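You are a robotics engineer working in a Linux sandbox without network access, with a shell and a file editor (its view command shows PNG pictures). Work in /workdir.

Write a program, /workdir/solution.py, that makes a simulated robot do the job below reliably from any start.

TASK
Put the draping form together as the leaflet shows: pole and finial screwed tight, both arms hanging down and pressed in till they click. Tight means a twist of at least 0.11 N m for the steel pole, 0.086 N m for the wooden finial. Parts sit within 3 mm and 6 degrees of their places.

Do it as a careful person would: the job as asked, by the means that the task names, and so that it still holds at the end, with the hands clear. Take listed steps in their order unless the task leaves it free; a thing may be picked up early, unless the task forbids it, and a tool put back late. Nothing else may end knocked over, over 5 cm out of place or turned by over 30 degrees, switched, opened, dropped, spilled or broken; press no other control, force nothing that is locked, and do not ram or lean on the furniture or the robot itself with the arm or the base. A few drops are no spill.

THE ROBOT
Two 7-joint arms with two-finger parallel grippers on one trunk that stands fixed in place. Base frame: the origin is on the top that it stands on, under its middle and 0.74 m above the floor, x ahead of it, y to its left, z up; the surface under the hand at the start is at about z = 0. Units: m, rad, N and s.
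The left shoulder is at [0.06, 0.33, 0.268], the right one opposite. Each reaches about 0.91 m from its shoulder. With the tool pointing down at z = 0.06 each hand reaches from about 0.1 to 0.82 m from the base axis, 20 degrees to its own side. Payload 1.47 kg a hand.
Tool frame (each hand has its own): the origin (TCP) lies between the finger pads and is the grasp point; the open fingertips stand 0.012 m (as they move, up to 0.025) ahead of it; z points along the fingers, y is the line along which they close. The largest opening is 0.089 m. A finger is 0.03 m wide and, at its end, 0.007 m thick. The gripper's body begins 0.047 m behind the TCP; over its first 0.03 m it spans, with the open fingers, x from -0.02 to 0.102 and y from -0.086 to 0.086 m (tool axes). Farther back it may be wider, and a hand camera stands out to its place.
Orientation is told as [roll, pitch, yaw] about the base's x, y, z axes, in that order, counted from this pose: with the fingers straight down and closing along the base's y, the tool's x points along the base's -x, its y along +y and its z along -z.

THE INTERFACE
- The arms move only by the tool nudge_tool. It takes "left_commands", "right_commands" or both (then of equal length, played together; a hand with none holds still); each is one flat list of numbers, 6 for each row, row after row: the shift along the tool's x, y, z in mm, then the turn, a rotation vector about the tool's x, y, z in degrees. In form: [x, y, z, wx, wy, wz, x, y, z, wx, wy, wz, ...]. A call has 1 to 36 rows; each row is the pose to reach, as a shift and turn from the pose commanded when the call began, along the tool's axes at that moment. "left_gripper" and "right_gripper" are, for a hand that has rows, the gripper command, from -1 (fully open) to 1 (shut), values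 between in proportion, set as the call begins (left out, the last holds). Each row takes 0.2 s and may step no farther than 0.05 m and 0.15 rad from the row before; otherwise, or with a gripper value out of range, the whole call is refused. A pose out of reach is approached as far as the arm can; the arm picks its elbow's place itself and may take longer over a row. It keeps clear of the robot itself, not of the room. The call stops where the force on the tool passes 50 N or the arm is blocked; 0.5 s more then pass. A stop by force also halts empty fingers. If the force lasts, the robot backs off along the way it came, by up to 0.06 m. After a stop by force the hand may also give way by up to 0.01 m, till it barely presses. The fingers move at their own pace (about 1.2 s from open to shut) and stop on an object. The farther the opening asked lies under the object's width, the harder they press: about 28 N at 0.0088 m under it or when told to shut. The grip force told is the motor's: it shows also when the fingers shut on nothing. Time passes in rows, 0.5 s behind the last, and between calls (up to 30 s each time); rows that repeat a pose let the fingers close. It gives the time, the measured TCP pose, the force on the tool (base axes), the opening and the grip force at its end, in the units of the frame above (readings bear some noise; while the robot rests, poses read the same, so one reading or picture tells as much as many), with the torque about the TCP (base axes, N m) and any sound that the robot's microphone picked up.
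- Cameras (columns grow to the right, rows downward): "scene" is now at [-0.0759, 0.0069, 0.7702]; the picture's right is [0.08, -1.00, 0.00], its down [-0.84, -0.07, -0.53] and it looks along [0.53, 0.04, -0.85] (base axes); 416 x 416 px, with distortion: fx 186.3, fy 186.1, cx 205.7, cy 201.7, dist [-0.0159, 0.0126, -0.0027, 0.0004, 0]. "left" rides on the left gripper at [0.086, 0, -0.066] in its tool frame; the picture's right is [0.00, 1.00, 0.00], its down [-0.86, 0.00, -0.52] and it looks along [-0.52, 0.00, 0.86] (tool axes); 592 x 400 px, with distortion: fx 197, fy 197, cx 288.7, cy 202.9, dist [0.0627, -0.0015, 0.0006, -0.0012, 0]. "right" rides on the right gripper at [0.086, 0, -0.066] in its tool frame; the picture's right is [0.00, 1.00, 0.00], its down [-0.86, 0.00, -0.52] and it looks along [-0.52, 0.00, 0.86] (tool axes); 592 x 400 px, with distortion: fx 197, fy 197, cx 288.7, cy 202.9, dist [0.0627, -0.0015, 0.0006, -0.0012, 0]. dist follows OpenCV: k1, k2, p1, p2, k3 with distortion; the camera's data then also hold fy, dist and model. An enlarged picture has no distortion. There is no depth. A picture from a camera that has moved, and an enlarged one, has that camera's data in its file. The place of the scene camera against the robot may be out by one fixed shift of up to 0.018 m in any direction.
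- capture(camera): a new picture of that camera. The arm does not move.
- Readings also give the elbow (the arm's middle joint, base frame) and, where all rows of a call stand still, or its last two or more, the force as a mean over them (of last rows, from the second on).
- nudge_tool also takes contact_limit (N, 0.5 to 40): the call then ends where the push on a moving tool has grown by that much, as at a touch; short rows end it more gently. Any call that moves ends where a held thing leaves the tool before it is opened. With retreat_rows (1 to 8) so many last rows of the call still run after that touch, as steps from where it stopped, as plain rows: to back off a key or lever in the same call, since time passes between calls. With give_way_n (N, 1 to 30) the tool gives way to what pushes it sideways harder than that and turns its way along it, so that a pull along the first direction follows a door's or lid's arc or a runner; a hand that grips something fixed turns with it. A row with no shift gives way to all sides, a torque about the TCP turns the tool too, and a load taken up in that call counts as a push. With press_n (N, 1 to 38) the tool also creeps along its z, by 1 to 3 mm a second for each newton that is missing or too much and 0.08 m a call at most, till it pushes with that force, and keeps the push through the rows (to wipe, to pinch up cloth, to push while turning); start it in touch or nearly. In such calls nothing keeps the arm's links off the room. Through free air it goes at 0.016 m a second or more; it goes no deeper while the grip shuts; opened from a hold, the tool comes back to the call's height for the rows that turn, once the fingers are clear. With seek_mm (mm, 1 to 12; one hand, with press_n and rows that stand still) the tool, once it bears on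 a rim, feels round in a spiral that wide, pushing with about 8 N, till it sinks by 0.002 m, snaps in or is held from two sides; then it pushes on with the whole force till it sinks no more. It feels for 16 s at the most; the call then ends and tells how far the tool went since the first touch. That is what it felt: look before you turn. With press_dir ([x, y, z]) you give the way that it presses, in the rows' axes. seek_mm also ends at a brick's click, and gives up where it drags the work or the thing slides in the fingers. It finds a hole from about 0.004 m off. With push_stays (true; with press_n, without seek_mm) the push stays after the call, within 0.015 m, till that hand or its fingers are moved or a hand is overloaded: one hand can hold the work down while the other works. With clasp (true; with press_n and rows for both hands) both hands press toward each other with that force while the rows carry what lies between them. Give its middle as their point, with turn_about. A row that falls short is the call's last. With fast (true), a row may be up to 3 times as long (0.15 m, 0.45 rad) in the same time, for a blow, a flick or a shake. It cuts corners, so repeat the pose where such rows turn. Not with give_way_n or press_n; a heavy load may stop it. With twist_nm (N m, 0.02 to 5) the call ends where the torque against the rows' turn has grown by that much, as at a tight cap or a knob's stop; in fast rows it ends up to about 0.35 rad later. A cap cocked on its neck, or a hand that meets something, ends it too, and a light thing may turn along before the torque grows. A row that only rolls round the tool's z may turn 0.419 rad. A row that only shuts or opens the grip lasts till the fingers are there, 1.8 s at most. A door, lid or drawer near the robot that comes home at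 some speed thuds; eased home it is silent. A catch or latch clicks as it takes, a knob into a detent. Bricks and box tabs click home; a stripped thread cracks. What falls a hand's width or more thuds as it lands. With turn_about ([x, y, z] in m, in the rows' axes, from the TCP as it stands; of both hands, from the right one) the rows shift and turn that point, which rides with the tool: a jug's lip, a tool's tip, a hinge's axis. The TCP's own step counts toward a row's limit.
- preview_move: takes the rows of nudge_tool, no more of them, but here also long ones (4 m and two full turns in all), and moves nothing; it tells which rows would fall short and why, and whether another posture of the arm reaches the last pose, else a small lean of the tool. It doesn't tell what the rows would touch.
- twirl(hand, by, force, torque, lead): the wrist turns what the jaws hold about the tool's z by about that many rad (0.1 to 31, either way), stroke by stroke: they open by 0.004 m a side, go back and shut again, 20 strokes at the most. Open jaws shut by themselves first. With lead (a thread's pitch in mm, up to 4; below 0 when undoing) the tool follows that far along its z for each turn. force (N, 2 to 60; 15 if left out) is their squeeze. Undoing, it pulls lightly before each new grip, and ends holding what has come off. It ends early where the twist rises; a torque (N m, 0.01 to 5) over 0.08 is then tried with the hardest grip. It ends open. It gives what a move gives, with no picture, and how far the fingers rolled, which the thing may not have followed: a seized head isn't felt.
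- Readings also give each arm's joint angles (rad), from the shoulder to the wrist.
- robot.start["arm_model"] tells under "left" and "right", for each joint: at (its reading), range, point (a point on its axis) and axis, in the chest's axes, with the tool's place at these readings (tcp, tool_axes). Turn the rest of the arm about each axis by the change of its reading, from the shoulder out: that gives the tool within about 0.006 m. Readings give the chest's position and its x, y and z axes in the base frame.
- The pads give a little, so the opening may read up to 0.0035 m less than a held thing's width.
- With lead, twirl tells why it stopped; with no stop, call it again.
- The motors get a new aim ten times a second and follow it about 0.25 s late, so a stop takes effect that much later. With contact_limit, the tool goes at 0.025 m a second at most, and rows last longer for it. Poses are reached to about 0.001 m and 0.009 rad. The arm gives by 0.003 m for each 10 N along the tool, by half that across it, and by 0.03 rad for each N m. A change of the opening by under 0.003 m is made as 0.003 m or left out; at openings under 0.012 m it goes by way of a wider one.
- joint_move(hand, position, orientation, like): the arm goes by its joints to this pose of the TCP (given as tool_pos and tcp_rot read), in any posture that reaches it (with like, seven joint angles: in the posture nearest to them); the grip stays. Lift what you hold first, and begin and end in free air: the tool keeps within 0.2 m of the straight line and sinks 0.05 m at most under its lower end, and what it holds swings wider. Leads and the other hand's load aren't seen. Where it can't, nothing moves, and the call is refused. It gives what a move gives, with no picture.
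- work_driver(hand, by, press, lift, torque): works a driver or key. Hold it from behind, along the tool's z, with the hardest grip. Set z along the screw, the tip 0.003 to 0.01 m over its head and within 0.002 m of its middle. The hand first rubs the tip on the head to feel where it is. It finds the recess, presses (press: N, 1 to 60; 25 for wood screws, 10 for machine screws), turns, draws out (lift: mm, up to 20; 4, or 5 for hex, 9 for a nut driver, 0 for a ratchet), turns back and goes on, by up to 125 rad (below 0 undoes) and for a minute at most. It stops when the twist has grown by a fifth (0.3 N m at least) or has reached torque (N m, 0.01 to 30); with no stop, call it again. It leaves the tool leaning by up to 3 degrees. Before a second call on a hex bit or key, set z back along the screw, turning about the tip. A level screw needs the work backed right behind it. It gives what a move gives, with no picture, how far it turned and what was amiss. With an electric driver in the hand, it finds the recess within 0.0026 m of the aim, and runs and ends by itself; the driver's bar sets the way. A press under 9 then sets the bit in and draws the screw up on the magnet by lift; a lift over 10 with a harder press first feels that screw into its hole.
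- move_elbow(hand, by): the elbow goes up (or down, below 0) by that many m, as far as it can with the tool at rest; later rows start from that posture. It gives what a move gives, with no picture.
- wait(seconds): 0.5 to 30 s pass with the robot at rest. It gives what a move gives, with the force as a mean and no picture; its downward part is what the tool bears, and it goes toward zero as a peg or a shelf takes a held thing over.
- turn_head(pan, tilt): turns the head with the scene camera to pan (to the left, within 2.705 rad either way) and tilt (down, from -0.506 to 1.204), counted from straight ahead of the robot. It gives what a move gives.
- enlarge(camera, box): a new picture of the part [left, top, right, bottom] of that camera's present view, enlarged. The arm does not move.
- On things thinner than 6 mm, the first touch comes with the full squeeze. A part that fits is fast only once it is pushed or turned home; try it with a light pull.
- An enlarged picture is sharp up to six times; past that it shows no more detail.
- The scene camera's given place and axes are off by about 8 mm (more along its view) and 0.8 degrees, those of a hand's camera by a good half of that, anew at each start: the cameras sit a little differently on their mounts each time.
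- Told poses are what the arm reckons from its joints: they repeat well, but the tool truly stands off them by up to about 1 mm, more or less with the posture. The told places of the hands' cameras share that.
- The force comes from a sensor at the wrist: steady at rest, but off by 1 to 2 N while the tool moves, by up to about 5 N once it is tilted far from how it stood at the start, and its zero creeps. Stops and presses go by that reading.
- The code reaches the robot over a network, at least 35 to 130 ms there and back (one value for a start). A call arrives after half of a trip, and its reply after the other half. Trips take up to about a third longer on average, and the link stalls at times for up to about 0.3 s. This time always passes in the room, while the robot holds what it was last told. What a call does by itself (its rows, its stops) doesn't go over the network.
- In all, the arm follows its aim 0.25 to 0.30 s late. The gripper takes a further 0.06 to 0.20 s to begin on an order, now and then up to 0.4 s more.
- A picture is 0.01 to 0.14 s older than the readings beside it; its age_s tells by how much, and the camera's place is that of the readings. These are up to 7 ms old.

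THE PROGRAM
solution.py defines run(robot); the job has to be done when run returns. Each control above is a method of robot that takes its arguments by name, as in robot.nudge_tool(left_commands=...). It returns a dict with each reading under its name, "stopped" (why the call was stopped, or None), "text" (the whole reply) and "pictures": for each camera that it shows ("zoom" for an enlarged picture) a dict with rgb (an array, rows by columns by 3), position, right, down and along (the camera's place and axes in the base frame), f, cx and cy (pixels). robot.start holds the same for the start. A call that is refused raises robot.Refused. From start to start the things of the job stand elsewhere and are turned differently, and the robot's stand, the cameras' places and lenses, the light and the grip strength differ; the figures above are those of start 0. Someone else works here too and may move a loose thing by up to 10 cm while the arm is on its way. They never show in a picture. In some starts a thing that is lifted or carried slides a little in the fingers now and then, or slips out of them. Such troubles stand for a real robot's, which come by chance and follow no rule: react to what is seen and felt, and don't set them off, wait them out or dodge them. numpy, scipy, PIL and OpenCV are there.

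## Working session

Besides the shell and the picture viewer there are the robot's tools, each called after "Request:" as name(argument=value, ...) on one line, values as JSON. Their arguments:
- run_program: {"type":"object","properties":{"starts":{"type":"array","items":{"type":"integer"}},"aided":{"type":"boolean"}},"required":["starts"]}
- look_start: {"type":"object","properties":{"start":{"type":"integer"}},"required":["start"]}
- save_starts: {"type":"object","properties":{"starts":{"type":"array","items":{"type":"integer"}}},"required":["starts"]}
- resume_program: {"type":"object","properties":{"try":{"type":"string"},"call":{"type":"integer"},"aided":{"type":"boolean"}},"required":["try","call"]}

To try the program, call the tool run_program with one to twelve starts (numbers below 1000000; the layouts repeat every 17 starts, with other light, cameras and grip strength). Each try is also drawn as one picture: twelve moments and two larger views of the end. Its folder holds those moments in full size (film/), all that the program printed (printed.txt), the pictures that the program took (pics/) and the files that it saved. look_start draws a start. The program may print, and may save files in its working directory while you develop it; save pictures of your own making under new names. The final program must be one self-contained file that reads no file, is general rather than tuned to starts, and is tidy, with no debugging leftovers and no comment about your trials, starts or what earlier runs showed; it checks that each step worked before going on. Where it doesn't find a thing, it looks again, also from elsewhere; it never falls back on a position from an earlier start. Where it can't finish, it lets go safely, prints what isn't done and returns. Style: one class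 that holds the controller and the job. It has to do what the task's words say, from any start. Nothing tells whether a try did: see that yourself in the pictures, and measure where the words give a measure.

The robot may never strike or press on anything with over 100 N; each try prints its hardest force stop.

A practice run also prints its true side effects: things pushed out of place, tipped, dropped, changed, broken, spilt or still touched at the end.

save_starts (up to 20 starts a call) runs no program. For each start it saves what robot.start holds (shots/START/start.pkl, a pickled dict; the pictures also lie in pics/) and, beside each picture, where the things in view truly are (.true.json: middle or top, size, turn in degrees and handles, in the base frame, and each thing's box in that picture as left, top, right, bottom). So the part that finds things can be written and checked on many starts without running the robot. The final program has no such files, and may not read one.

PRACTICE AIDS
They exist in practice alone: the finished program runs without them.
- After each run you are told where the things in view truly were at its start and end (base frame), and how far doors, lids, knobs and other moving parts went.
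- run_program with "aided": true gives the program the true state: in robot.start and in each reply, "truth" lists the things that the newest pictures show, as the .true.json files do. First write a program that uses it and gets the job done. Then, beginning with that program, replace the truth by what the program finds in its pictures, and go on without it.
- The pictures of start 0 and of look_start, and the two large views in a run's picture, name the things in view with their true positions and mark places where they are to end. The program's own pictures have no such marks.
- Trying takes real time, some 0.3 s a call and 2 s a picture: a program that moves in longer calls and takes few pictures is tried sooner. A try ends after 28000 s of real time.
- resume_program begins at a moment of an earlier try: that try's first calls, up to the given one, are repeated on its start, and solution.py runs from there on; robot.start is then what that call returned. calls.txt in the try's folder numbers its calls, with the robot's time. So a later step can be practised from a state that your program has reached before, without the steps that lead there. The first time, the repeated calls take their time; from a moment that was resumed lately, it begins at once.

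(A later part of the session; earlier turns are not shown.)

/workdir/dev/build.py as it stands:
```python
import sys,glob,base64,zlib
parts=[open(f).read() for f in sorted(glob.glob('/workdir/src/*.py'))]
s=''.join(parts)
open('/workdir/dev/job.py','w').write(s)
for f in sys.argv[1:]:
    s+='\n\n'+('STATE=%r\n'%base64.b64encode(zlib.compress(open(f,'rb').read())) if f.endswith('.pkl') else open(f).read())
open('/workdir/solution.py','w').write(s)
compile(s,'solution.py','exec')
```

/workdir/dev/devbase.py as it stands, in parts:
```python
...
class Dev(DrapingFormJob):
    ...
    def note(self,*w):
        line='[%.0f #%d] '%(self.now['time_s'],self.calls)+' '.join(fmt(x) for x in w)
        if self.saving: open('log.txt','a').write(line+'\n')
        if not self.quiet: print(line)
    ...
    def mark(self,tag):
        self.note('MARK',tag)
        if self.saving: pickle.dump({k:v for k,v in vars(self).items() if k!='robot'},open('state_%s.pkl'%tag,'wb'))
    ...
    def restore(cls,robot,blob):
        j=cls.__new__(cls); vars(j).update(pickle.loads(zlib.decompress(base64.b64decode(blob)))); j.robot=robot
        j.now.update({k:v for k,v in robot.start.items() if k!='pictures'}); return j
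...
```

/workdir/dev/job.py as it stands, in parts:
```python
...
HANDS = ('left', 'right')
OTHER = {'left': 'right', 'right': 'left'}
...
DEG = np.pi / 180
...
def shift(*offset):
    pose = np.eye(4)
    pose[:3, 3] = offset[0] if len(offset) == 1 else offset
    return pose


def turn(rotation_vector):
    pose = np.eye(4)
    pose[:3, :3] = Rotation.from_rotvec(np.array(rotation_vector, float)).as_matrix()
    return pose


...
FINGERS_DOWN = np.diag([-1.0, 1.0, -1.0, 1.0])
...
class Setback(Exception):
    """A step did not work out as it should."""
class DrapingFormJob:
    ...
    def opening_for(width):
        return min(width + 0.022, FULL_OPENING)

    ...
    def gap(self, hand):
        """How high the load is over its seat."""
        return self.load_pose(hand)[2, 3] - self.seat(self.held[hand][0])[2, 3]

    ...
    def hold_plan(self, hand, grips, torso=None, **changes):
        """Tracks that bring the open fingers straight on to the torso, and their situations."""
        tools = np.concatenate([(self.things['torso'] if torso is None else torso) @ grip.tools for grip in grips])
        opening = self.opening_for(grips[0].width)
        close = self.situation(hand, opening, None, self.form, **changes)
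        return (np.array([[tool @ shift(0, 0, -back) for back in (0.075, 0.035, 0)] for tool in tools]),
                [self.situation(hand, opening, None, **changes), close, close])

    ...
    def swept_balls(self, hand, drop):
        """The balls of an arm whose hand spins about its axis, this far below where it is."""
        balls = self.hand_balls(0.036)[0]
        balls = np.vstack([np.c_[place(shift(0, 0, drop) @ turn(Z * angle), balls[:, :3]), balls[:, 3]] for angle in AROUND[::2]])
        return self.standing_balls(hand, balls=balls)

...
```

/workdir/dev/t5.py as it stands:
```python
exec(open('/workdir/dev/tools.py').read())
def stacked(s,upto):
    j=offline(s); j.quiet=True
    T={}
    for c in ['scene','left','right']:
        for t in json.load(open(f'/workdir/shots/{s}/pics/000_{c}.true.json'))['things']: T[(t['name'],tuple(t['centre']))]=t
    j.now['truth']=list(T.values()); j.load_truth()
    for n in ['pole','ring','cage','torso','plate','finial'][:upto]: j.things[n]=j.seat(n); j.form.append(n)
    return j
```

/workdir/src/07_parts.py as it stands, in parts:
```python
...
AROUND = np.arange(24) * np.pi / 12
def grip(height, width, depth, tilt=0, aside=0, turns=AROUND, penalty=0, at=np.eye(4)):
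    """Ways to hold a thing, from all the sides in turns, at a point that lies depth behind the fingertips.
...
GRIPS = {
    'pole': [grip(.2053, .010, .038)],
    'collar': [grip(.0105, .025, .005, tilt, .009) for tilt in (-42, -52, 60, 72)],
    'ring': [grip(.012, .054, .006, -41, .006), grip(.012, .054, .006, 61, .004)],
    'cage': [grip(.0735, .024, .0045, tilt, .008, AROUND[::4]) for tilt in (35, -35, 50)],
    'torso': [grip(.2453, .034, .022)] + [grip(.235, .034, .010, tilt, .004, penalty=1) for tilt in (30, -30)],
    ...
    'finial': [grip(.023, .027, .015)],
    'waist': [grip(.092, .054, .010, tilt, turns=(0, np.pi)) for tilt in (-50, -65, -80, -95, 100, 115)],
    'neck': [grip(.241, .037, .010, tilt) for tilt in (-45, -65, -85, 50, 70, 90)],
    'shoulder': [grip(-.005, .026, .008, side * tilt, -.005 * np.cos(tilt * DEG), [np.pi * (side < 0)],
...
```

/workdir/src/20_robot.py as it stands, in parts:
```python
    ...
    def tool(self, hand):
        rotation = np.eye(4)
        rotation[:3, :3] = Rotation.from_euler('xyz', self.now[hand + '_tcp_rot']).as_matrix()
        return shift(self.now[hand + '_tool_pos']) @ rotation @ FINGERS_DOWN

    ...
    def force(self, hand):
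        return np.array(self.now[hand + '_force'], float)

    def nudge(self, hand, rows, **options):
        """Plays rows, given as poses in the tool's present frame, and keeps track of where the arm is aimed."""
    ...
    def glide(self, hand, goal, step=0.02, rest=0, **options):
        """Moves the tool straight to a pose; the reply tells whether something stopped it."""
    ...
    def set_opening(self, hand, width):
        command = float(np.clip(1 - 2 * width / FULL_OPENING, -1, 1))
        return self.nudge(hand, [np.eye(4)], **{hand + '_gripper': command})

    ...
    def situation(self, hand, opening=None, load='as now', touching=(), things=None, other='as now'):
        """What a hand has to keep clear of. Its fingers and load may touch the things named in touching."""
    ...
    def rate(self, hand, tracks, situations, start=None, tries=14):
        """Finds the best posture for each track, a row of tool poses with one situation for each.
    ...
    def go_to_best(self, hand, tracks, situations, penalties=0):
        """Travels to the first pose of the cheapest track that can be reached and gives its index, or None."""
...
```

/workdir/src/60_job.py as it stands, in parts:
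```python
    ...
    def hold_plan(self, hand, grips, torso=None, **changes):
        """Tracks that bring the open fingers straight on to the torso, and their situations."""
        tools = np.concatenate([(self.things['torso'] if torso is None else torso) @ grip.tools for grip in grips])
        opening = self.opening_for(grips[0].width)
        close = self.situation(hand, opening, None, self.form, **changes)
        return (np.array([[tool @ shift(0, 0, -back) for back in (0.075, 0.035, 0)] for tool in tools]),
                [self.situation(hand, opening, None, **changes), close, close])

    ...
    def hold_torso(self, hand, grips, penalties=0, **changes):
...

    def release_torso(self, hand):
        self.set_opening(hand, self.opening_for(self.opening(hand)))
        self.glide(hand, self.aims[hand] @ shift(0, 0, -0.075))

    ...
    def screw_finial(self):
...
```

Request:
resume_program(try="015_start9", call=216, aided=true)

```text
start 9: the program crashed; ended at 503 s after 100 calls; force stops 0; side effects: form finial is still touched; picture: runs/016_start9/film.png
truly, at the start (base frame, m): cast iron foot middle [0.316, -0.084, 0.022], turned -147.0 degrees; ring pincushion middle [0.362, 0.118, 0.012], turned -50.0 degrees; skirt cage middle [0.248, 0.269, 0.039], turned -77.0 degrees; linen torso middle [0.549, -0.103, 0.131], turned -72.0 degrees; neck plate middle [0.441, 0.003, 0.005], turned 30.0 degrees; steel pole middle [0.136, 0.173, 0.119], turned -47.0 degrees; wooden finial middle [0.287, 0.069, 0.015], turned 72.0 degrees; padded arm middle [0.458, -0.34, 0.016], turned 128.0 degrees; padded arm middle [0.389, -0.255, 0.016], turned 124.0 degrees; draping form leaflet middle [0.514, 0.303, 0.133], turned -69.0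 degrees; peg block middle [0.157, 0.151, 0.015], turned -47.0 degrees
truly, at the end (base frame, m): cast iron foot middle [0.317, -0.084, 0.022], turned -149.0 degrees; ring pincushion middle [0.317, -0.084, 0.058], turned -117.0 degrees; skirt cage middle [0.317, -0.084, 0.131], turned -102.0 degrees; linen torso middle [0.316, -0.085, 0.302], turned -57.0 degrees; neck plate middle [0.316, -0.084, 0.42], turned -45.0 degrees; steel pole middle [0.317, -0.084, 0.133], turned -88.0 degrees; wooden finial middle [0.315, -0.086, 0.488], turned 147.0 degrees; padded arm middle [0.458, -0.34, 0.016], turned 128.0 degrees; padded arm middle [0.389, -0.255, 0.016], turned 124.0 degrees
[441 #272] set down finial -0.06501 [0.4 -0.4 0.7] [0.412 -0.8952 0.1698]
[444 #275] close look finial 0.8712 163 [0.6198 -0.3645 -0.4586]
[444 #275] finial tilt 79.44
[444 #275]   relocate option left 2.466
[444 #275]   relocate option left 2.717
[444 #275]   relocate option left 2.696
[444 #275]   best right 32 32 0.9725 [-0.03 -0.65 -0.48 1.69 -0.32 2.03 1.00]
[452 #278]   best left 1 1 0.9287 [0.39 -0.00 0.31 2.40 -0.18 1.10 -0.33]
[457 #282] close look finial 0.9689 167 [-0.4567 0.6789 0.0661]
[459 #284] close look finial 0.9569 159 [-0.1371 0.1089 0.1723]
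[463 #287] closed finial 0.0263 23.4 [-0.3 0.6 -0.4] [-0.4685 -0.1794 -0.189]
[466 #288] lifted finial 0.0263 [-0.1 0.6 -0.6]
[466 #289] load finial 0.997 117 [0.1054 -0.7762 -0.4754] [0.0055 0.0804 -0.0901]
[466 #289]   best left 96 15 1.005 [-0.02 1.08 0.95 1.80 0.24 -0.28 -1.18]
[471 #293] load finial 0.9826 115 [-0.65 0.25 1.70] [-0.0509 -0.0331 -0.0464]
[473 #294] set down finial 0.3091 [-0.1 0.5 -0.4] [0.0048 -0.0021 1]
[475 #297] close look finial 0.5508 118 [-0.3836 0.601 -0.1192]
[475 #297] finial tilt 0.9154
[475 #297] MARK finial_up
[475 #297]   option finial left inf
[475 #297]   option finial right 2.481
[475 #297]   best left 32 32 1.177 [-1.12 -0.51 0.05 1.71 0.03 1.95 -1.06]
[483 #301]   best right 24 24 1.157 [0.17 0.44 0.11 1.82 -0.04 0.89 0.93]
[489 #305] close look finial 1 153 [-0.41 -1.24 -0.34]
[490 #307] close look finial 0.9684 170 [0.0026 -0.0558 -0.1335]
[496 #311] closed finial 0.0263 24.2 [0.2 -0.7 0.3] [0.129 0.3616 -0.1402]
[498 #312] lifted finial 0.0263 [0.3 -0.5 -0.4]
[498 #313] load finial 0.9929 141 [-0.236 0.4519 -0.3135] [0.2032 0.0379 -0.0036]
[498 #313]   best right 24 24 1.341 [0.46 -0.26 0.22 1.50 0.06 1.90 0.90]
[503 #316]   best left 12 0 inf [0 0 0 0 0 0 0]
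Traceback (most recent call last):
  File "solution.py", line 1386, in run
    j.screw_finial()
    ~~~~~~~~~~~~~~^^
  File "solution.py", line 1289, in screw_finial
    self.hold_torso(OTHER[hand], GRIPS['waist'], other=self.swept_balls(hand, self.gap(hand)))
    ~~~~~~~~~~~~~~~^^^^^^^^^^^^^^^^^^^^^^^^^^^^^^^^^^^^^^^^^^^^^^^^^^^^^^^^^^^^^^^^^^^^^^^^^^^
  File "solution.py", line 1258, in hold_torso
    raise Setback('the torso cannot be held')
<run_path>.Setback: the torso cannot be held
```

```bash
cd /workdir; cat > dev/t6.py <<'E'
exec(open('/workdir/dev/t5.py').read())
tilts=(-35,-50,-65,-80,-95,-110,85,100,115)
for s in (9,0,1,4,6,7,10,12,14):
    j=stacked(s,5); j.things['finial']=None; f=j.things['foot'][:3,3]
    for h in HANDS:
        o=OTHER[h]
        tr=[[shift(f+.49*Z)@turn(Z*a)@FINGERS_DOWN] for a in AROUND]; q,c=j.rate(o,tr,[j.situation(o,other=None)])
        j.now[o+'_joint angles']=q[c.argmin()]; other=j.swept_balls(o,.04)
        out=[]
        for yaw in np.arange(0,180,15):
            j.things['torso']=shift(f+.17*Z)@turn(Z*yaw*DEG)
            G=[grip(.092,.054,.010,t,turns=(0,np.pi)) for t in tilts]
            c=j.rate(h,*j.hold_plan(h,G,other=other))[1]
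            out.append('%4.1f/%-4d'%(c.min(),tilts[c.argmin()//2]) if np.isfinite(c.min()) else '   -     ')
        print('%2d'%s,h[0],''.join(out))
E
python3 dev/t6.py
```

```text
 9 l    -        -        -        -      2.4/-95  2.4/-95  3.2/-95    -        -        -        -        -     
 9 r    -        -        -        -        -        -      2.4/-95  3.0/-95  2.6/-95  2.6/-95  2.6/-95  2.7/-95 
 0 l  3.2/-95    -        -        -      2.4/-95  3.3/-95    -        -        -        -        -        -     
 0 r  2.6/-95  5.6/-95    -        -        -        -        -      3.7/-95  2.5/-95  2.5/-95  2.5/-95  2.5/-95 
 1 l    -        -      2.5/-95  2.4/-95  2.3/-95  3.2/-95  4.7/-95    -        -        -        -        -     
 1 r    -        -        -      4.5/-95    -        -      3.9/-95  2.7/-95  2.6/-95  2.5/-95    -        -     
 4 l    -        -      2.5/-95  2.4/-95  2.3/-95  2.6/-95  3.0/-95  3.1/-95    -      5.7/-95    -        -     
 4 r    -        -        -        -        -      4.8/-95  3.0/-95  2.9/-95  2.7/-95  2.7/-95    -        -     
 6 l  2.5/-95  2.4/-95  2.4/-95  3.0/-95  4.3/-95    -        -        -        -        -        -      5.4/-95 
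 6 r    -        -        -        -        -        -        -        -      3.3/-95  2.5/-95  2.5/-95    -     
 7 l  5.2/-95    -        -      2.5/-95  2.4/-95  2.4/-95  3.3/-95    -        -        -        -        -     
 7 r    -        -      3.8/-95    -        -      4.9/-95  2.8/-95  2.6/-95  2.7/-95  2.7/-95  2.7/-95    -     
10 l  2.6/-95  2.5/-95  2.5/-95  2.4/-95  2.4/-95  3.6/-95    -        -        -        -        -        -     
10 r  2.3/-95    -        -        -        -        -        -      7.0/-95  3.9/-95  2.7/-95  2.3/-95  2.7/-95 
12 l  2.5/-95  4.4/-95  2.3/-95  3.0/-95  4.4/-95  7.6/-95    -        -        -        -      3.0/-95  2.7/-95 
12 r  2.4/-95  4.2/-95    -        -        -        -        -        -        -      2.5/-95  2.4/-95  2.4/-95 
14 l    -      2.5/-95    -        -        -      2.4/-95  2.5/-95  3.8/-95    -        -        -        -     
14 r  4.5/-95    -        -        -        -      6.8/-95  2.3/-95  2.2/-95  2.7/-95  2.3/-95  2.4/-95  3.0/-95 
```

```bash
cd /workdir; python3 - <<'E'
s=open('src/07_parts.py').read()
s=s.replace("""    'waist': [grip(.092, .054, .010, tilt, turns=(0, np.pi)) for tilt in (-50, -65, -80, -95, 100, 115)],
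""","""    'stop': [grip(.187, 0, 0, side * tilt, -.015 * (tilt < 90), [np.pi * (side < 0)], at=turn(Z * angle) @ shift(.049, 0, 0))
             for tilt in (50, 70, 90) for side in (1, -1) for angle in AROUND if abs(np.sin(angle)) > 0.7],
""")
open('src/07_parts.py','w').write(s)
s=open('src/60_job.py').read()
s=s.replace("opening = self.opening_for(grips[0].width)\n","opening = self.opening_for(grips[0].width) * (grips[0].width > 0)\n")
s=s.replace('''        self.hold_torso(OTHER[hand], GRIPS['waist'], other=self.swept_balls(hand, self.gap(hand)))
''','''        self.bar_shoulder(OTHER[hand])
''')
s=s.replace('''    def release_torso(''','''    def bar_shoulder(self, hand):
        """Puts the shut fingers in the way of the torso's shoulder, so that it cannot spin on the pole."""
        self.set_opening(hand, 0)
        tracks, situations = self.hold_plan(hand, GRIPS['stop'], other=self.swept_balls(OTHER[hand], self.gap(OTHER[hand])))
        index = self.go_to_best(hand, tracks, situations)
        if index is None:
            raise Setback('the torso cannot be kept from spinning')
        self.glide(hand, tracks[index][1])
        reply = self.glide(hand, tracks[index][2], step=0.005, contact_limit=3)
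        self.note('bar', index, reply['stopped'])

    def release_torso(''')
open('src/60_job.py','w').write(s)
E
cat > dev/e6.py <<'E'
def run(robot):
    j=Dev.restore(robot,STATE)
    j.screw_finial(); h='right'
    j.aims[h]=j.tool(h); j.nudge(h,[turn(-Z*.3*k) for k in range(1,4)]); t0=j.now[h+'_torque'][2]
    j.set_opening(h,0)
    for k in range(16):
        r=j.nudge(h,[turn(Z*.05)]*2); j.note(k,r[h+'_torque'][2]-t0,j.force(h),j.force('left'),r['text'].split('head pan')[1].split('\n')[1:])
    j.mark('tight')
E
python3 dev/build.py dev/devbase.py runs/016_start9/state_finial_up.pkl dev/e6.py
```

```text
(no output)
```

Request:
resume_program(try="016_start9", call=297)

```text
start 9: the program ran to its end; ended at 680 s after 57 calls; force stops 0; side effects: form torso is still touched; form finial is still touched; picture: runs/017_start9/film.png
truly, at the start (base frame, m): cast iron foot middle [0.316, -0.084, 0.022], turned -147.0 degrees; ring pincushion middle [0.362, 0.118, 0.012], turned -50.0 degrees; skirt cage middle [0.248, 0.269, 0.039], turned -77.0 degrees; linen torso middle [0.549, -0.103, 0.131], turned -72.0 degrees; neck plate middle [0.441, 0.003, 0.005], turned 30.0 degrees; steel pole middle [0.136, 0.173, 0.119], turned -47.0 degrees; wooden finial middle [0.287, 0.069, 0.015], turned 72.0 degrees; padded arm middle [0.458, -0.34, 0.016], turned 128.0 degrees; padded arm middle [0.389, -0.255, 0.016], turned 124.0 degrees; draping form leaflet middle [0.514, 0.303, 0.133], turned -69.0 degrees; peg block middle [0.157, 0.151, 0.015], turned -47.0 degrees
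truly, at the end (base frame, m): cast iron foot middle [0.317, -0.084, 0.022], turned -149.0 degrees; ring pincushion middle [0.317, -0.084, 0.058], turned -117.0 degrees; skirt cage middle [0.316, -0.085, 0.131], turned -115.0 degrees; linen torso middle [0.317, -0.084, 0.302], turned -74.0 degrees; neck plate middle [0.319, -0.083, 0.42], turned -62.0 degrees; steel pole middle [0.317, -0.084, 0.133], turned -88.0 degrees; wooden finial middle [0.319, -0.083, 0.446], turned -61.0 degrees; padded arm middle [0.458, -0.34, 0.016], turned 128.0 degrees; padded arm middle [0.389, -0.255, 0.016], turned 124.0 degrees; peg block middle [0.157, 0.151, 0.015], turned -46.0 degrees; draping form leaflet middle [0.514, 0.303, 0.133], turned -69.0 degrees
[475 #297] finial tilt 0.9154
[475 #297] MARK finial_up
[475 #297]   option finial left inf
[475 #297]   option finial right 2.481
[475 #297]   best left 32 32 1.177 [-1.12 -0.51 0.05 1.71 0.03 1.95 -1.06]
[483 #301]   best right 24 24 1.157 [0.17 0.44 0.11 1.82 -0.04 0.89 0.93]
[489 #305] close look finial 1 153 [-0.51 -1.18 -0.40]
[490 #307] close look finial 0.9902 170 [-0.1104 -0.0718 -0.1002]
[495 #310] closed finial 0.0263 23.1 [0.2 -0.4 0.1] [-0.2948 -0.3941 0.0322]
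[497 #311] lifted finial 0.0263 [0.2 -0.4 -0.2]
[497 #312] load finial 1 149 [-0.0363 0.0299 0.2692] [0.0347 0.0507 -0.0007]
[497 #312]   best right 24 24 1.34 [0.46 -0.25 0.22 1.49 0.06 1.90 0.91]
[504 #315]   best left 84 23 0.6477 [-0.70 -0.58 0.64 2.40 1.43 1.86 -2.06]
[511 #319] bar 34 None
[516 #324] line up 0.989 0.7755 [0.3861 -0.062 -0.0374] [-0.3985 0.1214 -0.0951] [0.0005 0.0023 -1]
[520 #329] line up 0.977 0.8517 [0.1591 -0.1195 -0.0263] [0.351 0.0832 -0.0618] [0.0018 0.0034 -1]
[526 #334] lowered finial 6.187 [0.2 -0.1 0] [0.07 -0.02 0.01] [-0.3337 0.3662]
[526 #334] MARK finial_on
[594 #335] twirl None 17.63 [316.10 -85.50 461.70]
[661 #336] twirl None 16.58 [315.60 -84.30 461.10]
[661 #336] MARK finial_twirled
[665 #339] 0 0.01 [0.1 -0.4 0.1] [-0.3 0.6 -0.8] []
[666 #340] 1 0 [0.1 -0.3 0] [-0.3 0.8 -0.8] []
[667 #341] 2 0.01 [0 -0.4 0] [-0.3 0.7 -0.7] []
[668 #342] 3 0 [0.3 -0.4 0] [-0.3 0.7 -0.7] []
[669 #343] 4 0.01 [0 -0.3 0] [-0.1 0.7 -0.8] []
[670 #344] 5 0.02 [0.1 -0.4 -0.1] [-0.1 0.7 -0.6] []
[671 #345] 6 0.01 [-0.1 -0.3 -0.1] [0.1 0.5 -0.5] []
[672 #346] 7 0 [0.20 -1.00 -0.10] [-0.1 0.9 -0.7] []
[673 #347] 8 0.02 [0 -0.5 0.1] [-0.2 0.5 -0.6] []
[674 #348] 9 0.02 [0 -0.4 0] [0 0.5 -0.6] []
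[675 #349] 10 0.01 [0.3 -0.5 -0.1] [-0.1 0.9 -0.6] []
[676 #350] 11 0.02 [0 -0.3 0] [0 0.7 -0.6] []
[677 #351] 12 0 [0.50 -1.00 -0.20] [-0.1 0.8 -0.7] []
[678 #352] 13 0.02 [0.1 -0.3 0.2] [0 0.5 -0.5] []
[679 #353] 14 0.02 [0.2 -0.4 0.1] [0 0.5 -0.5] []
[680 #354] 15 0.02 [0.2 -0.5 0.2] [-0.1 0.8 -0.8] []
[680 #354] MARK tight
```

```bash
cd /workdir; ls; ls src dev runs; wc -l src/*.py dev/*.py
```

```text
dev
pics
runs
shots
solution.py
src
start0
dev:
a.png
b.png
build.py
devbase.py
e1.py
e2.py
e3.py
e4.py
e5.py
e6.py
job.py
lay2.py
layouts.py
lib.py
m9.pkl
mont.py
ortho.py
shapefit.py
spheres.py
t1.py
t2.py
t3.py
t4.py
t5.py
t6.py
tools.py

runs:
002_start1
003_start15
004_start15
005_start15
006_start15
007_start9
008_start9
009_start9
010_start9
011_start9
012_start9
013_start9
014_start9
015_start9
016_start9
017_start9

src:
00_head.py
05_shapes.py
07_parts.py
10_class.py
20_robot.py
30_vision.py
40_handling.py
60_job.py
   114 src/00_head.py
    38 src/05_shapes.py
   125 src/07_parts.py
    28 src/10_class.py
   369 src/20_robot.py
   239 src/30_vision.py
   225 src/40_handling.py
   179 src/60_job.py
     8 dev/build.py
    62 dev/devbase.py
    12 dev/e1.py
    24 dev/e2.py
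    26 dev/e3.py
    45 dev/e4.py
     7 dev/e5.py
     8 dev/e6.py
  1317 dev/job.py
     7 dev/lay2.py
    16 dev/layouts.py
    78 dev/lib.py
    14 dev/mont.py
    16 dev/ortho.py
    33 dev/shapefit.py
    33 dev/spheres.py
    12 dev/t1.py
    21 dev/t2.py
    20 dev/t3.py
    10 dev/t4.py
     9 dev/t5.py
    15 dev/t6.py
    27 dev/tools.py
  3137 total
```

```bash
cd /workdir; cat src/00_head.py src/05_shapes.py src/07_parts.py src/10_class.py
```

```text
"""Puts the draping form together: pole, pincushion, cage, torso, neck plate, finial and both arms."""
from types import SimpleNamespace

import cv2
import numpy as np
from scipy import ndimage
from scipy.spatial.transform import Rotation

HANDS = ('left', 'right')
OTHER = {'left': 'right', 'right': 'left'}
X, Y, Z = np.eye(3)
DEG = np.pi / 180
MM = 1e-3
FULL_OPENING = 0.089


# Poses are 4 x 4 matrices; lengths are in metres and angles in radians.

def unit(vector):
    vector = np.asarray(vector, float)
    return vector / np.maximum(np.linalg.norm(vector, axis=-1, keepdims=True), 1e-12)


def shift(*offset):
    pose = np.eye(4)
    pose[:3, 3] = offset[0] if len(offset) == 1 else offset
    return pose


def turn(rotation_vector):
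    pose = np.eye(4)
    pose[:3, :3] = Rotation.from_rotvec(np.array(rotation_vector, float)).as_matrix()
    return pose


def frame(origin, z_axis, y_hint):
    """The pose with this origin and z axis whose y axis lies nearest to the hint."""
    pose = shift(origin)
    pose[:3, 2] = unit(z_axis)
    pose[:3, 0] = unit(np.cross(y_hint, pose[:3, 2]))
    pose[:3, 1] = np.cross(pose[:3, 2], pose[:3, 0])
    return pose


def inverse(pose):
    return np.linalg.inv(pose)


def place(pose, points):
    return np.asarray(points, float) @ pose[:3, :3].T + pose[:3, 3]


def rotation_vector(pose):
    return Rotation.from_matrix(pose[..., :3, :3]).as_rotvec()


def heading(angle):
    return np.array([np.cos(angle), np.sin(angle), 0.0])


def bearing(vector):
    return float(np.arctan2(vector[1], vector[0]))


def angle_between(first, second):
    return float(np.arccos(np.clip(unit(first) @ unit(second), -1, 1)))


def blend(first, second, share):
    """The pose that share of the straight way from the first pose to the second."""
    step = inverse(first) @ second
    return first @ shift(step[:3, 3] * share) @ turn(rotation_vector(step) * share)


def cylinder(low, high, radius, pose=np.eye(4)):
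    """A solid for collision checks: its pose, half sizes and the rounding of its upright edges."""
    return pose @ shift(0, 0, (low + high) / 2), (0, 0, (high - low) / 2), radius


def box(low, high, pose=np.eye(4)):
    low, high = np.array(low, float), np.array(high, float)
    return pose @ shift((low + high) / 2), tuple((high - low) / 2), 0


def fingertip_reach(opening):
    """How far the fingertips stand ahead of the TCP; they swing forward as they close."""
    return 0.012 + 0.055 * (np.sqrt(1 - ((opening / 2 - 0.009) / 0.055) ** 2) - 0.764)


FINGERS_DOWN = np.diag([-1.0, 1.0, -1.0, 1.0])
HAND_CAMERA = frame((0.086, 0, -0.066), (-0.5183, 0, 0.8552), (-0.8552, 0, -0.5183))

# The right arm as balls (link, x, y, z, radius), stretched upward and counted from its shoulder.
ARM_BALLS = np.array([
    (0, 0, 0, -.24, .064), (0, 0, 0, -.16, .052), (1, 0, 0, -.08, .052), (1, 0, 0, 0, .06), (1, 0, .05, 0, .055),
    (2, 0, .097, 0, .058), (2, 0, .097, .06, .052), (2, 0, .095, .125, .056), (2, 0, .05, .135, .048),
    (2, 0, 0, .15, .052), (3, .005, 0, .22, .05), (3, .0525, 0, .293, .058), (4, .0525, -.075, .293, .056),
    (4, .015, -.08, .345, .05), (4, -.025, -.07, .39, .053), (4, -.025, 0, .41, .052), (5, -.025, 0, .47, .048),
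    (5, -.025, -.005, .525, .048), (5, -.025, -.05, .575, .04), (5, -.025, -.06, .6355, .042),
    (6, -.025, 0, .6355, .047), (6, -.065, 0, .655, .05), (6, -.101, 0, .635, .047), (6, -.101, 0, .69, .045)])

# The gripper's body, camera and fittings as balls (x, y, z, radius) in the tool frame.
HAND_BALLS = np.array(
    [(0, y, -.067, .027) for y in (-.028, 0, .028)] + [(0, y, -.098, .033) for y in (-.022, .022)]
    + [(0, y, -.132, .038) for y in (-.014, .014)] + [(0, y, -.165, .04) for y in (-.012, .012)]
    + [(.091, 0, -.08, .019), (.07, 0, -.096, .011), (.05, 0, -.11, .012)]
    + [(-.044, y, z, .015) for y in (-.008, .008) for z in (-.088, -.107)])

# The post that carries the head.
POST = [cylinder(0, .09, .055), box((-.16, -.036, .08), (.062, .036, .11)),
        box((-.018, -.018, 0), (.018, .018, .66), shift(0, 0, .1) @ turn(-Y * 13.5 * DEG)),
        box((-.22, -.08, .68), (-.04, .08, .86))]



def loft(rings, crease=30 * DEG):
    """A skin over closed rings of points: its triangles, and its edges with the normals on either side."""
    rings = np.asarray(rings, float)
    after = np.roll(rings, -1, axis=1)
    normals = unit(np.cross(after[1:] - rings[:-1], rings[1:] - after[:-1]))
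    triangles = np.concatenate([np.stack([rings[:-1], after[:-1], after[1:]], 2),
                                np.stack([rings[:-1], after[1:], rings[1:]], 2)]).reshape(-1, 3, 3)
    edges = np.concatenate([np.stack([rings[1:-1], after[1:-1], normals[:-1], normals[1:]], 2),
                            np.stack([rings[:-1], rings[1:], np.roll(normals, 1, axis=1), normals], 2)]).reshape(-1, 4, 3)
    return SimpleNamespace(triangles=triangles, edges=edges,
                           sharp=(edges[:, 2] * edges[:, 3]).sum(axis=1) < np.cos(crease))


def lathe(profile, pose=np.eye(4), sides=32, crease=30 * DEG):
    """A turned shape from (radius, height) pairs in mm, listed from the bottom outward and up."""
    angles = np.arange(sides) * 2 * np.pi / sides
    return loft([place(pose, np.c_[radius * np.cos(angles), radius * np.sin(angles), np.full(sides, height)] * MM)
                 for radius, height in profile], crease)


def slab(low, high, pose=np.eye(4)):
    """A box between two corners given in mm."""
    corners = np.array([(low[0], low[1]), (high[0], low[1]), (high[0], high[1]), (low[0], high[1])], float)
    middle = np.tile(corners.mean(axis=0), (4, 1))
    return loft([place(pose, np.c_[ring, np.full(4, height)] * MM)
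                 for ring, height in ((middle, low[2]), (corners, low[2]), (corners, high[2]), (middle, high[2]))])


def joined(*skins):
    return SimpleNamespace(**{field: np.concatenate([getattr(skin, field) for skin in skins])
                              for field in ('triangles', 'edges', 'sharp')})

def moved(skin, pose):
    edges = np.concatenate([place(pose, skin.edges[:, :2]), skin.edges[:, 2:] @ pose[:3, :3].T], axis=1)
    return SimpleNamespace(triangles=place(pose, skin.triangles), edges=edges, sharp=skin.sharp)


def rod(start, end, radius):
    start, end = np.array(start, float), np.array(end, float)
    length = np.linalg.norm(end - start)
    return lathe([(radius, 0), (radius, length)], frame(start * MM, end - start, (.3, 1, 0)), sides=6, crease=np.pi)


def hoop(radius, height, across, upward, sides=32):
    angles = np.arange(10) * np.pi / 4
    return lathe(np.c_[radius + across * np.cos(angles), height + upward * np.sin(angles)], sides=sides, crease=np.pi)


def torso_body():
    """The torso's skin: oval sections with the bust on the side of -y."""
    angles = np.arange(36) * np.pi / 18
    rings = []
    for z, width, depth in (
            (0, 0, 0), (0, 55.8, 39.4), (20, 57.7, 40.7), (40, 54.2, 37.9), (60, 48.1, 33.3), (85, 39.8, 27.1),
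            (100, 40.1, 27.8), (120, 44.5, 31), (131, 46.9, 32.6), (142, 48.8, 34.2), (153, 50.2, 34.9),
            (165, 51.7, 32.9), (185, 52.3, 26.4), (200, 50.8, 21.5), (209, 39, 18.6), (215, 24.6, 18.4),
            (221, 18, 17.9), (230, 17.3, 17.3), (245.3, 17, 17), (245.3, 0, 0)):
        x, y = width * np.cos(angles), depth * np.sin(angles)
        bust = 12.6 * np.exp(-((np.abs(x) - 20.2) / 14.75) ** 2 - ((z - 142.7) / 17.55) ** 2)
        rings.append(np.c_[x, y - bust * (y < 0), np.full(len(x), z)] * MM)
    return loft(rings, 50 * DEG)


def circle_of_balls(count, distance, height, radius):
    return [(*(distance * heading(2 * np.pi * index / count) + height * Z), radius) for index in range(count)]


def part(skins, solids, balls=(), round_=True):
    """A thing's looks, its solids for keeping clear of it, and balls round it for when it is carried."""
    skin = joined(*skins)
    points = np.unique(skin.triangles.reshape(-1, 3).round(4), axis=0)
    return SimpleNamespace(skin=skin, solids=solids, balls=balls, round=round_, points=points,
                           middle=(points.min(axis=0) + points.max(axis=0)) / 2)


LEAN = shift(0, -.0965, 0) @ turn(-X * 27 * DEG)
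SOCKETS = [turn(Z * side) @ frame((.064, 0, .186), -X, Y) for side in (0, np.pi)]
LIMB = shift(0, 0, -.0129) @ turn(Y * 86.8 * DEG)
PARTS = {
    'foot': part(
        [lathe([(0, 0), (69.5, 0), (69.5, 6.5), (46.3, 13.6), (20.6, 18.4), (18.3, 22.2), (15.1, 29.7), (0, 29.7)],
               sides=48, crease=50 * DEG), lathe([(4, 29.7), (4, 39), (3, 42.5), (0, 42.5)], sides=16, crease=50 * DEG)],
        [cylinder(0, .012, .07), cylinder(0, .018, .05), cylinder(0, .043, .02)]),
    'pole': part(
        [lathe([(0, 0), (12.4, 0), (12.4, 15), (7.5, 15), (7.5, 124.5), (5, 124.5), (5, 202.8), (3.5, 205.3), (0, 205.3)],
               sides=24, crease=50 * DEG)],
        [cylinder(0, .015, .0125), cylinder(0, .125, .0075), cylinder(0, .206, .005)],
        [(0, 0, .01, .014)] + [(0, 0, z, .009) for z in np.arange(.035, .2, .02)]),
    'ring': part(
        [lathe([(9, 7), (9, 0), (27.1, 0), (27.1, 7), (9, 7)]), hoop(18.1, 13.4, 9.4, 10.9)],
        [cylinder(0, .024, .0275)], circle_of_balls(8, .016, .012, .013)),
    'cage': part(
        [lathe([(5.6, 70), (5.6, 62.2), (12.1, 62.2), (12.1, 78), (6.8, 78), (5.6, 76.8), (5.6, 70)], sides=24, crease=40 * DEG),
         hoop(46.6, 57.5, 2, 2), hoop(56.8, 1.9, 2, 2)]
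        + [rod(inner * heading(angle) + high * Z, outer * heading(angle) + low * Z, 1.9)
           for angle in np.arange(6) * np.pi / 3 for inner, high, outer, low in ((11, 66.2, 46.6, 57.5), (46.6, 57.5, 56.8, 1.9))],
        [cylinder(0, .03, .059), cylinder(0, .062, .053), cylinder(0, .078, .0125)],
        circle_of_balls(10, .041, .014, .02) + circle_of_balls(8, .033, .046, .02), round_=False),
    'plate': part(
        [lathe([(3.5, 4), (3.5, 0), (18.6, 0), (16.5, 8.3), (15.8, 9), (4.1, 9), (3.5, 8.4), (3.5, 4)], crease=35 * DEG)],
        [cylinder(0, .009, .0187)], circle_of_balls(6, .012, .005, .008)),
    'finial': part(
        [lathe([(3.4, 8), (3.4, 1), (4.1, 0), (9, 0), (9.6, .6), (7, 10.1), (12, 16), (13.55, 23.1), (11.6, 31.1),
                (7, 35.5), (3.85, 38.6), (2, 41.3), (0, 41.8)], crease=42 * DEG)],
        [cylinder(0, .042, .007), cylinder(0, .01, .0096), cylinder(.014, .034, .0136)],
        [(0, 0, .006, .011), (0, 0, .025, .017)]),
    'torso': part(
        [torso_body(), lathe([(2.9, 245.3), (2.9, 260.5), (1.6, 262), (0, 262)], sides=12, crease=60 * DEG)]
        + [lathe([(0, 8), (4.25, 8), (4.25, 1), (5, 0), (13.6, 0), (14.2, 2), (16.5, 8), (16.5, 22)], socket) for socket in SOCKETS],
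        [(shift(0, 0, .03), (.017, 0, .03), .041), (shift(0, 0, .09), (.014, 0, .03), .033),
         (shift(0, -.005, .145), (.014, 0, .027), .041), (shift(0, 0, .191), (.042, 0, .02), .028),
         cylinder(.2, .246, .0185), cylinder(.24, .262, .003)],
        [(x, 0, z, radius) for side in (-1, 1) for x, z, radius in (
            (side * .02, .04, .042), (side * .012, .09, .033), (side * .015, .14, .045), (side * .04, .187, .03))]
        + [(0, 0, .232, .023)] + [(1.7 * x, y, z, r) for x, y, z, r in circle_of_balls(8, .024, .014, .018)], round_=False),
    'arm': part(
        [lathe([(0, -169), (6.85, -169), (9.6, -130), (10.75, -105), (10.5, -85), (12.05, -45), (13.2, -15), (13.2, 2),
                (11.4, 9), (7.7, 13), (0, 15.8)], LIMB, sides=24, crease=50 * DEG),
         lathe([(10.8, -4.1), (10.8, 0), (4, 0), (4, 7.7), (2.8, 9.1), (0, 9.1)], sides=20, crease=50 * DEG)],
        [cylinder(-.085, .016, .0133, LIMB), cylinder(-.169, -.085, .011, LIMB), cylinder(-.004, .009, .006)],
        [(*place(LIMB, (0, 0, z)), .014) for z in np.linspace(-.16, .003, 9)] + [(0, 0, .003, .008)], round_=False),
    'block': part([slab((-60, -35, 0), (60, 35, 16))], [box((-.06, -.035, 0), (.06, .035, .016)),
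                                                       box((-.04, -.01, 0), (.045, .01, .03))], round_=False),
    'leaflet': part([slab((-210, 0, 0), (210, 2, 297), LEAN)],
                    [box((-.21, 0, 0), (.21, .02, .297), LEAN), box((-.21, .02, 0), (.21, .097, .22))], round_=False),
}
FINIAL_TILTS = 0, 80 * DEG, 133 * DEG
LYING_ARM = frame((-.005, -.0764, .0237), (-.499, -.019, .866), (.867, 0, .499))


AROUND = np.arange(24) * np.pi / 12


def grip(height, width, depth, tilt=0, aside=0, turns=AROUND, penalty=0, at=np.eye(4)):
    """Ways to hold a thing, from all the sides in turns, at a point that lies depth behind the fingertips.

    The hand leans by tilt, camera up if that is positive; aside moves the point along the pads to their lower edge."""
    tool = shift(0, 0, height) @ FINGERS_DOWN @ turn(Y * tilt * DEG) @ shift(
        aside * np.sign(tilt), 0, depth - fingertip_reach(width))
    return SimpleNamespace(tools=np.array([at @ turn(Z * angle) @ tool for angle in turns]), width=width, penalty=penalty)


GRIPS = {
    'pole': [grip(.2053, .010, .038)],
    'collar': [grip(.0105, .025, .005, tilt, .009) for tilt in (-42, -52, 60, 72)],
    'ring': [grip(.012, .054, .006, -41, .006), grip(.012, .054, .006, 61, .004)],
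    'cage': [grip(.0735, .024, .0045, tilt, .008, AROUND[::4]) for tilt in (35, -35, 50)],
    'torso': [grip(.2453, .034, .022)] + [grip(.235, .034, .010, tilt, .004, penalty=1) for tilt in (30, -30)],
    'plate': [grip(.009, .036, .0075)],
    'finial': [grip(.023, .027, .015)],
    'stop': [grip(.187, 0, 0, side * tilt, -.015 * (tilt < 90), [np.pi * (side < 0)], at=turn(Z * angle) @ shift(.049, 0, 0))
             for tilt in (50, 70, 90) for side in (1, -1) for angle in AROUND if abs(np.sin(angle)) > 0.7],
    'neck': [grip(.241, .037, .010, tilt) for tilt in (-45, -65, -85, 50, 70, 90)],
    'shoulder': [grip(-.005, .026, .008, side * tilt, -.005 * np.cos(tilt * DEG), [np.pi * (side < 0)],
                      at=frame((0, 0, -.0129), X, Y)) for tilt in (45, 65, 90) for side in (1, -1)],
}

# For each part of the stack: what it sits on and how high, and how far above its seat it meets that part's tip.
SEATS = {'pole': ('foot', .030, .0125), 'ring': ('pole', .015, .1903), 'cage': ('pole', .0623, .0808),
         'torso': ('pole', .1403, .065), 'plate': ('torso', .2453, .0167), 'finial': ('torso', .2543, .0077)}



class Setback(Exception):
    """A step did not work out as it should."""


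class DrapingFormJob:
    """Sees, plans and moves both arms to put the draping form together."""

    def __init__(self, robot):
        self.robot = robot
        self.now = {key: value for key, value in robot.start.items() if key != 'pictures'}
        self.random = np.random.default_rng(0)
        self.arms = {hand: self.read_arm(hand) for hand in HANDS}
        self.aims = {hand: self.tool(hand) for hand in HANDS}
        self.mounts = {camera: np.eye(4) for camera in (*HANDS, 'scene')}
        self.lenses = dict(robot.start['pictures'])
        self.things = {}
        self.form = ['foot']
        self.held = {hand: None for hand in HANDS}
        self.walls = []

    def note(self, *words):
        pass

    @staticmethod
    def kind(name):
        return PARTS[name.split()[0]]
```

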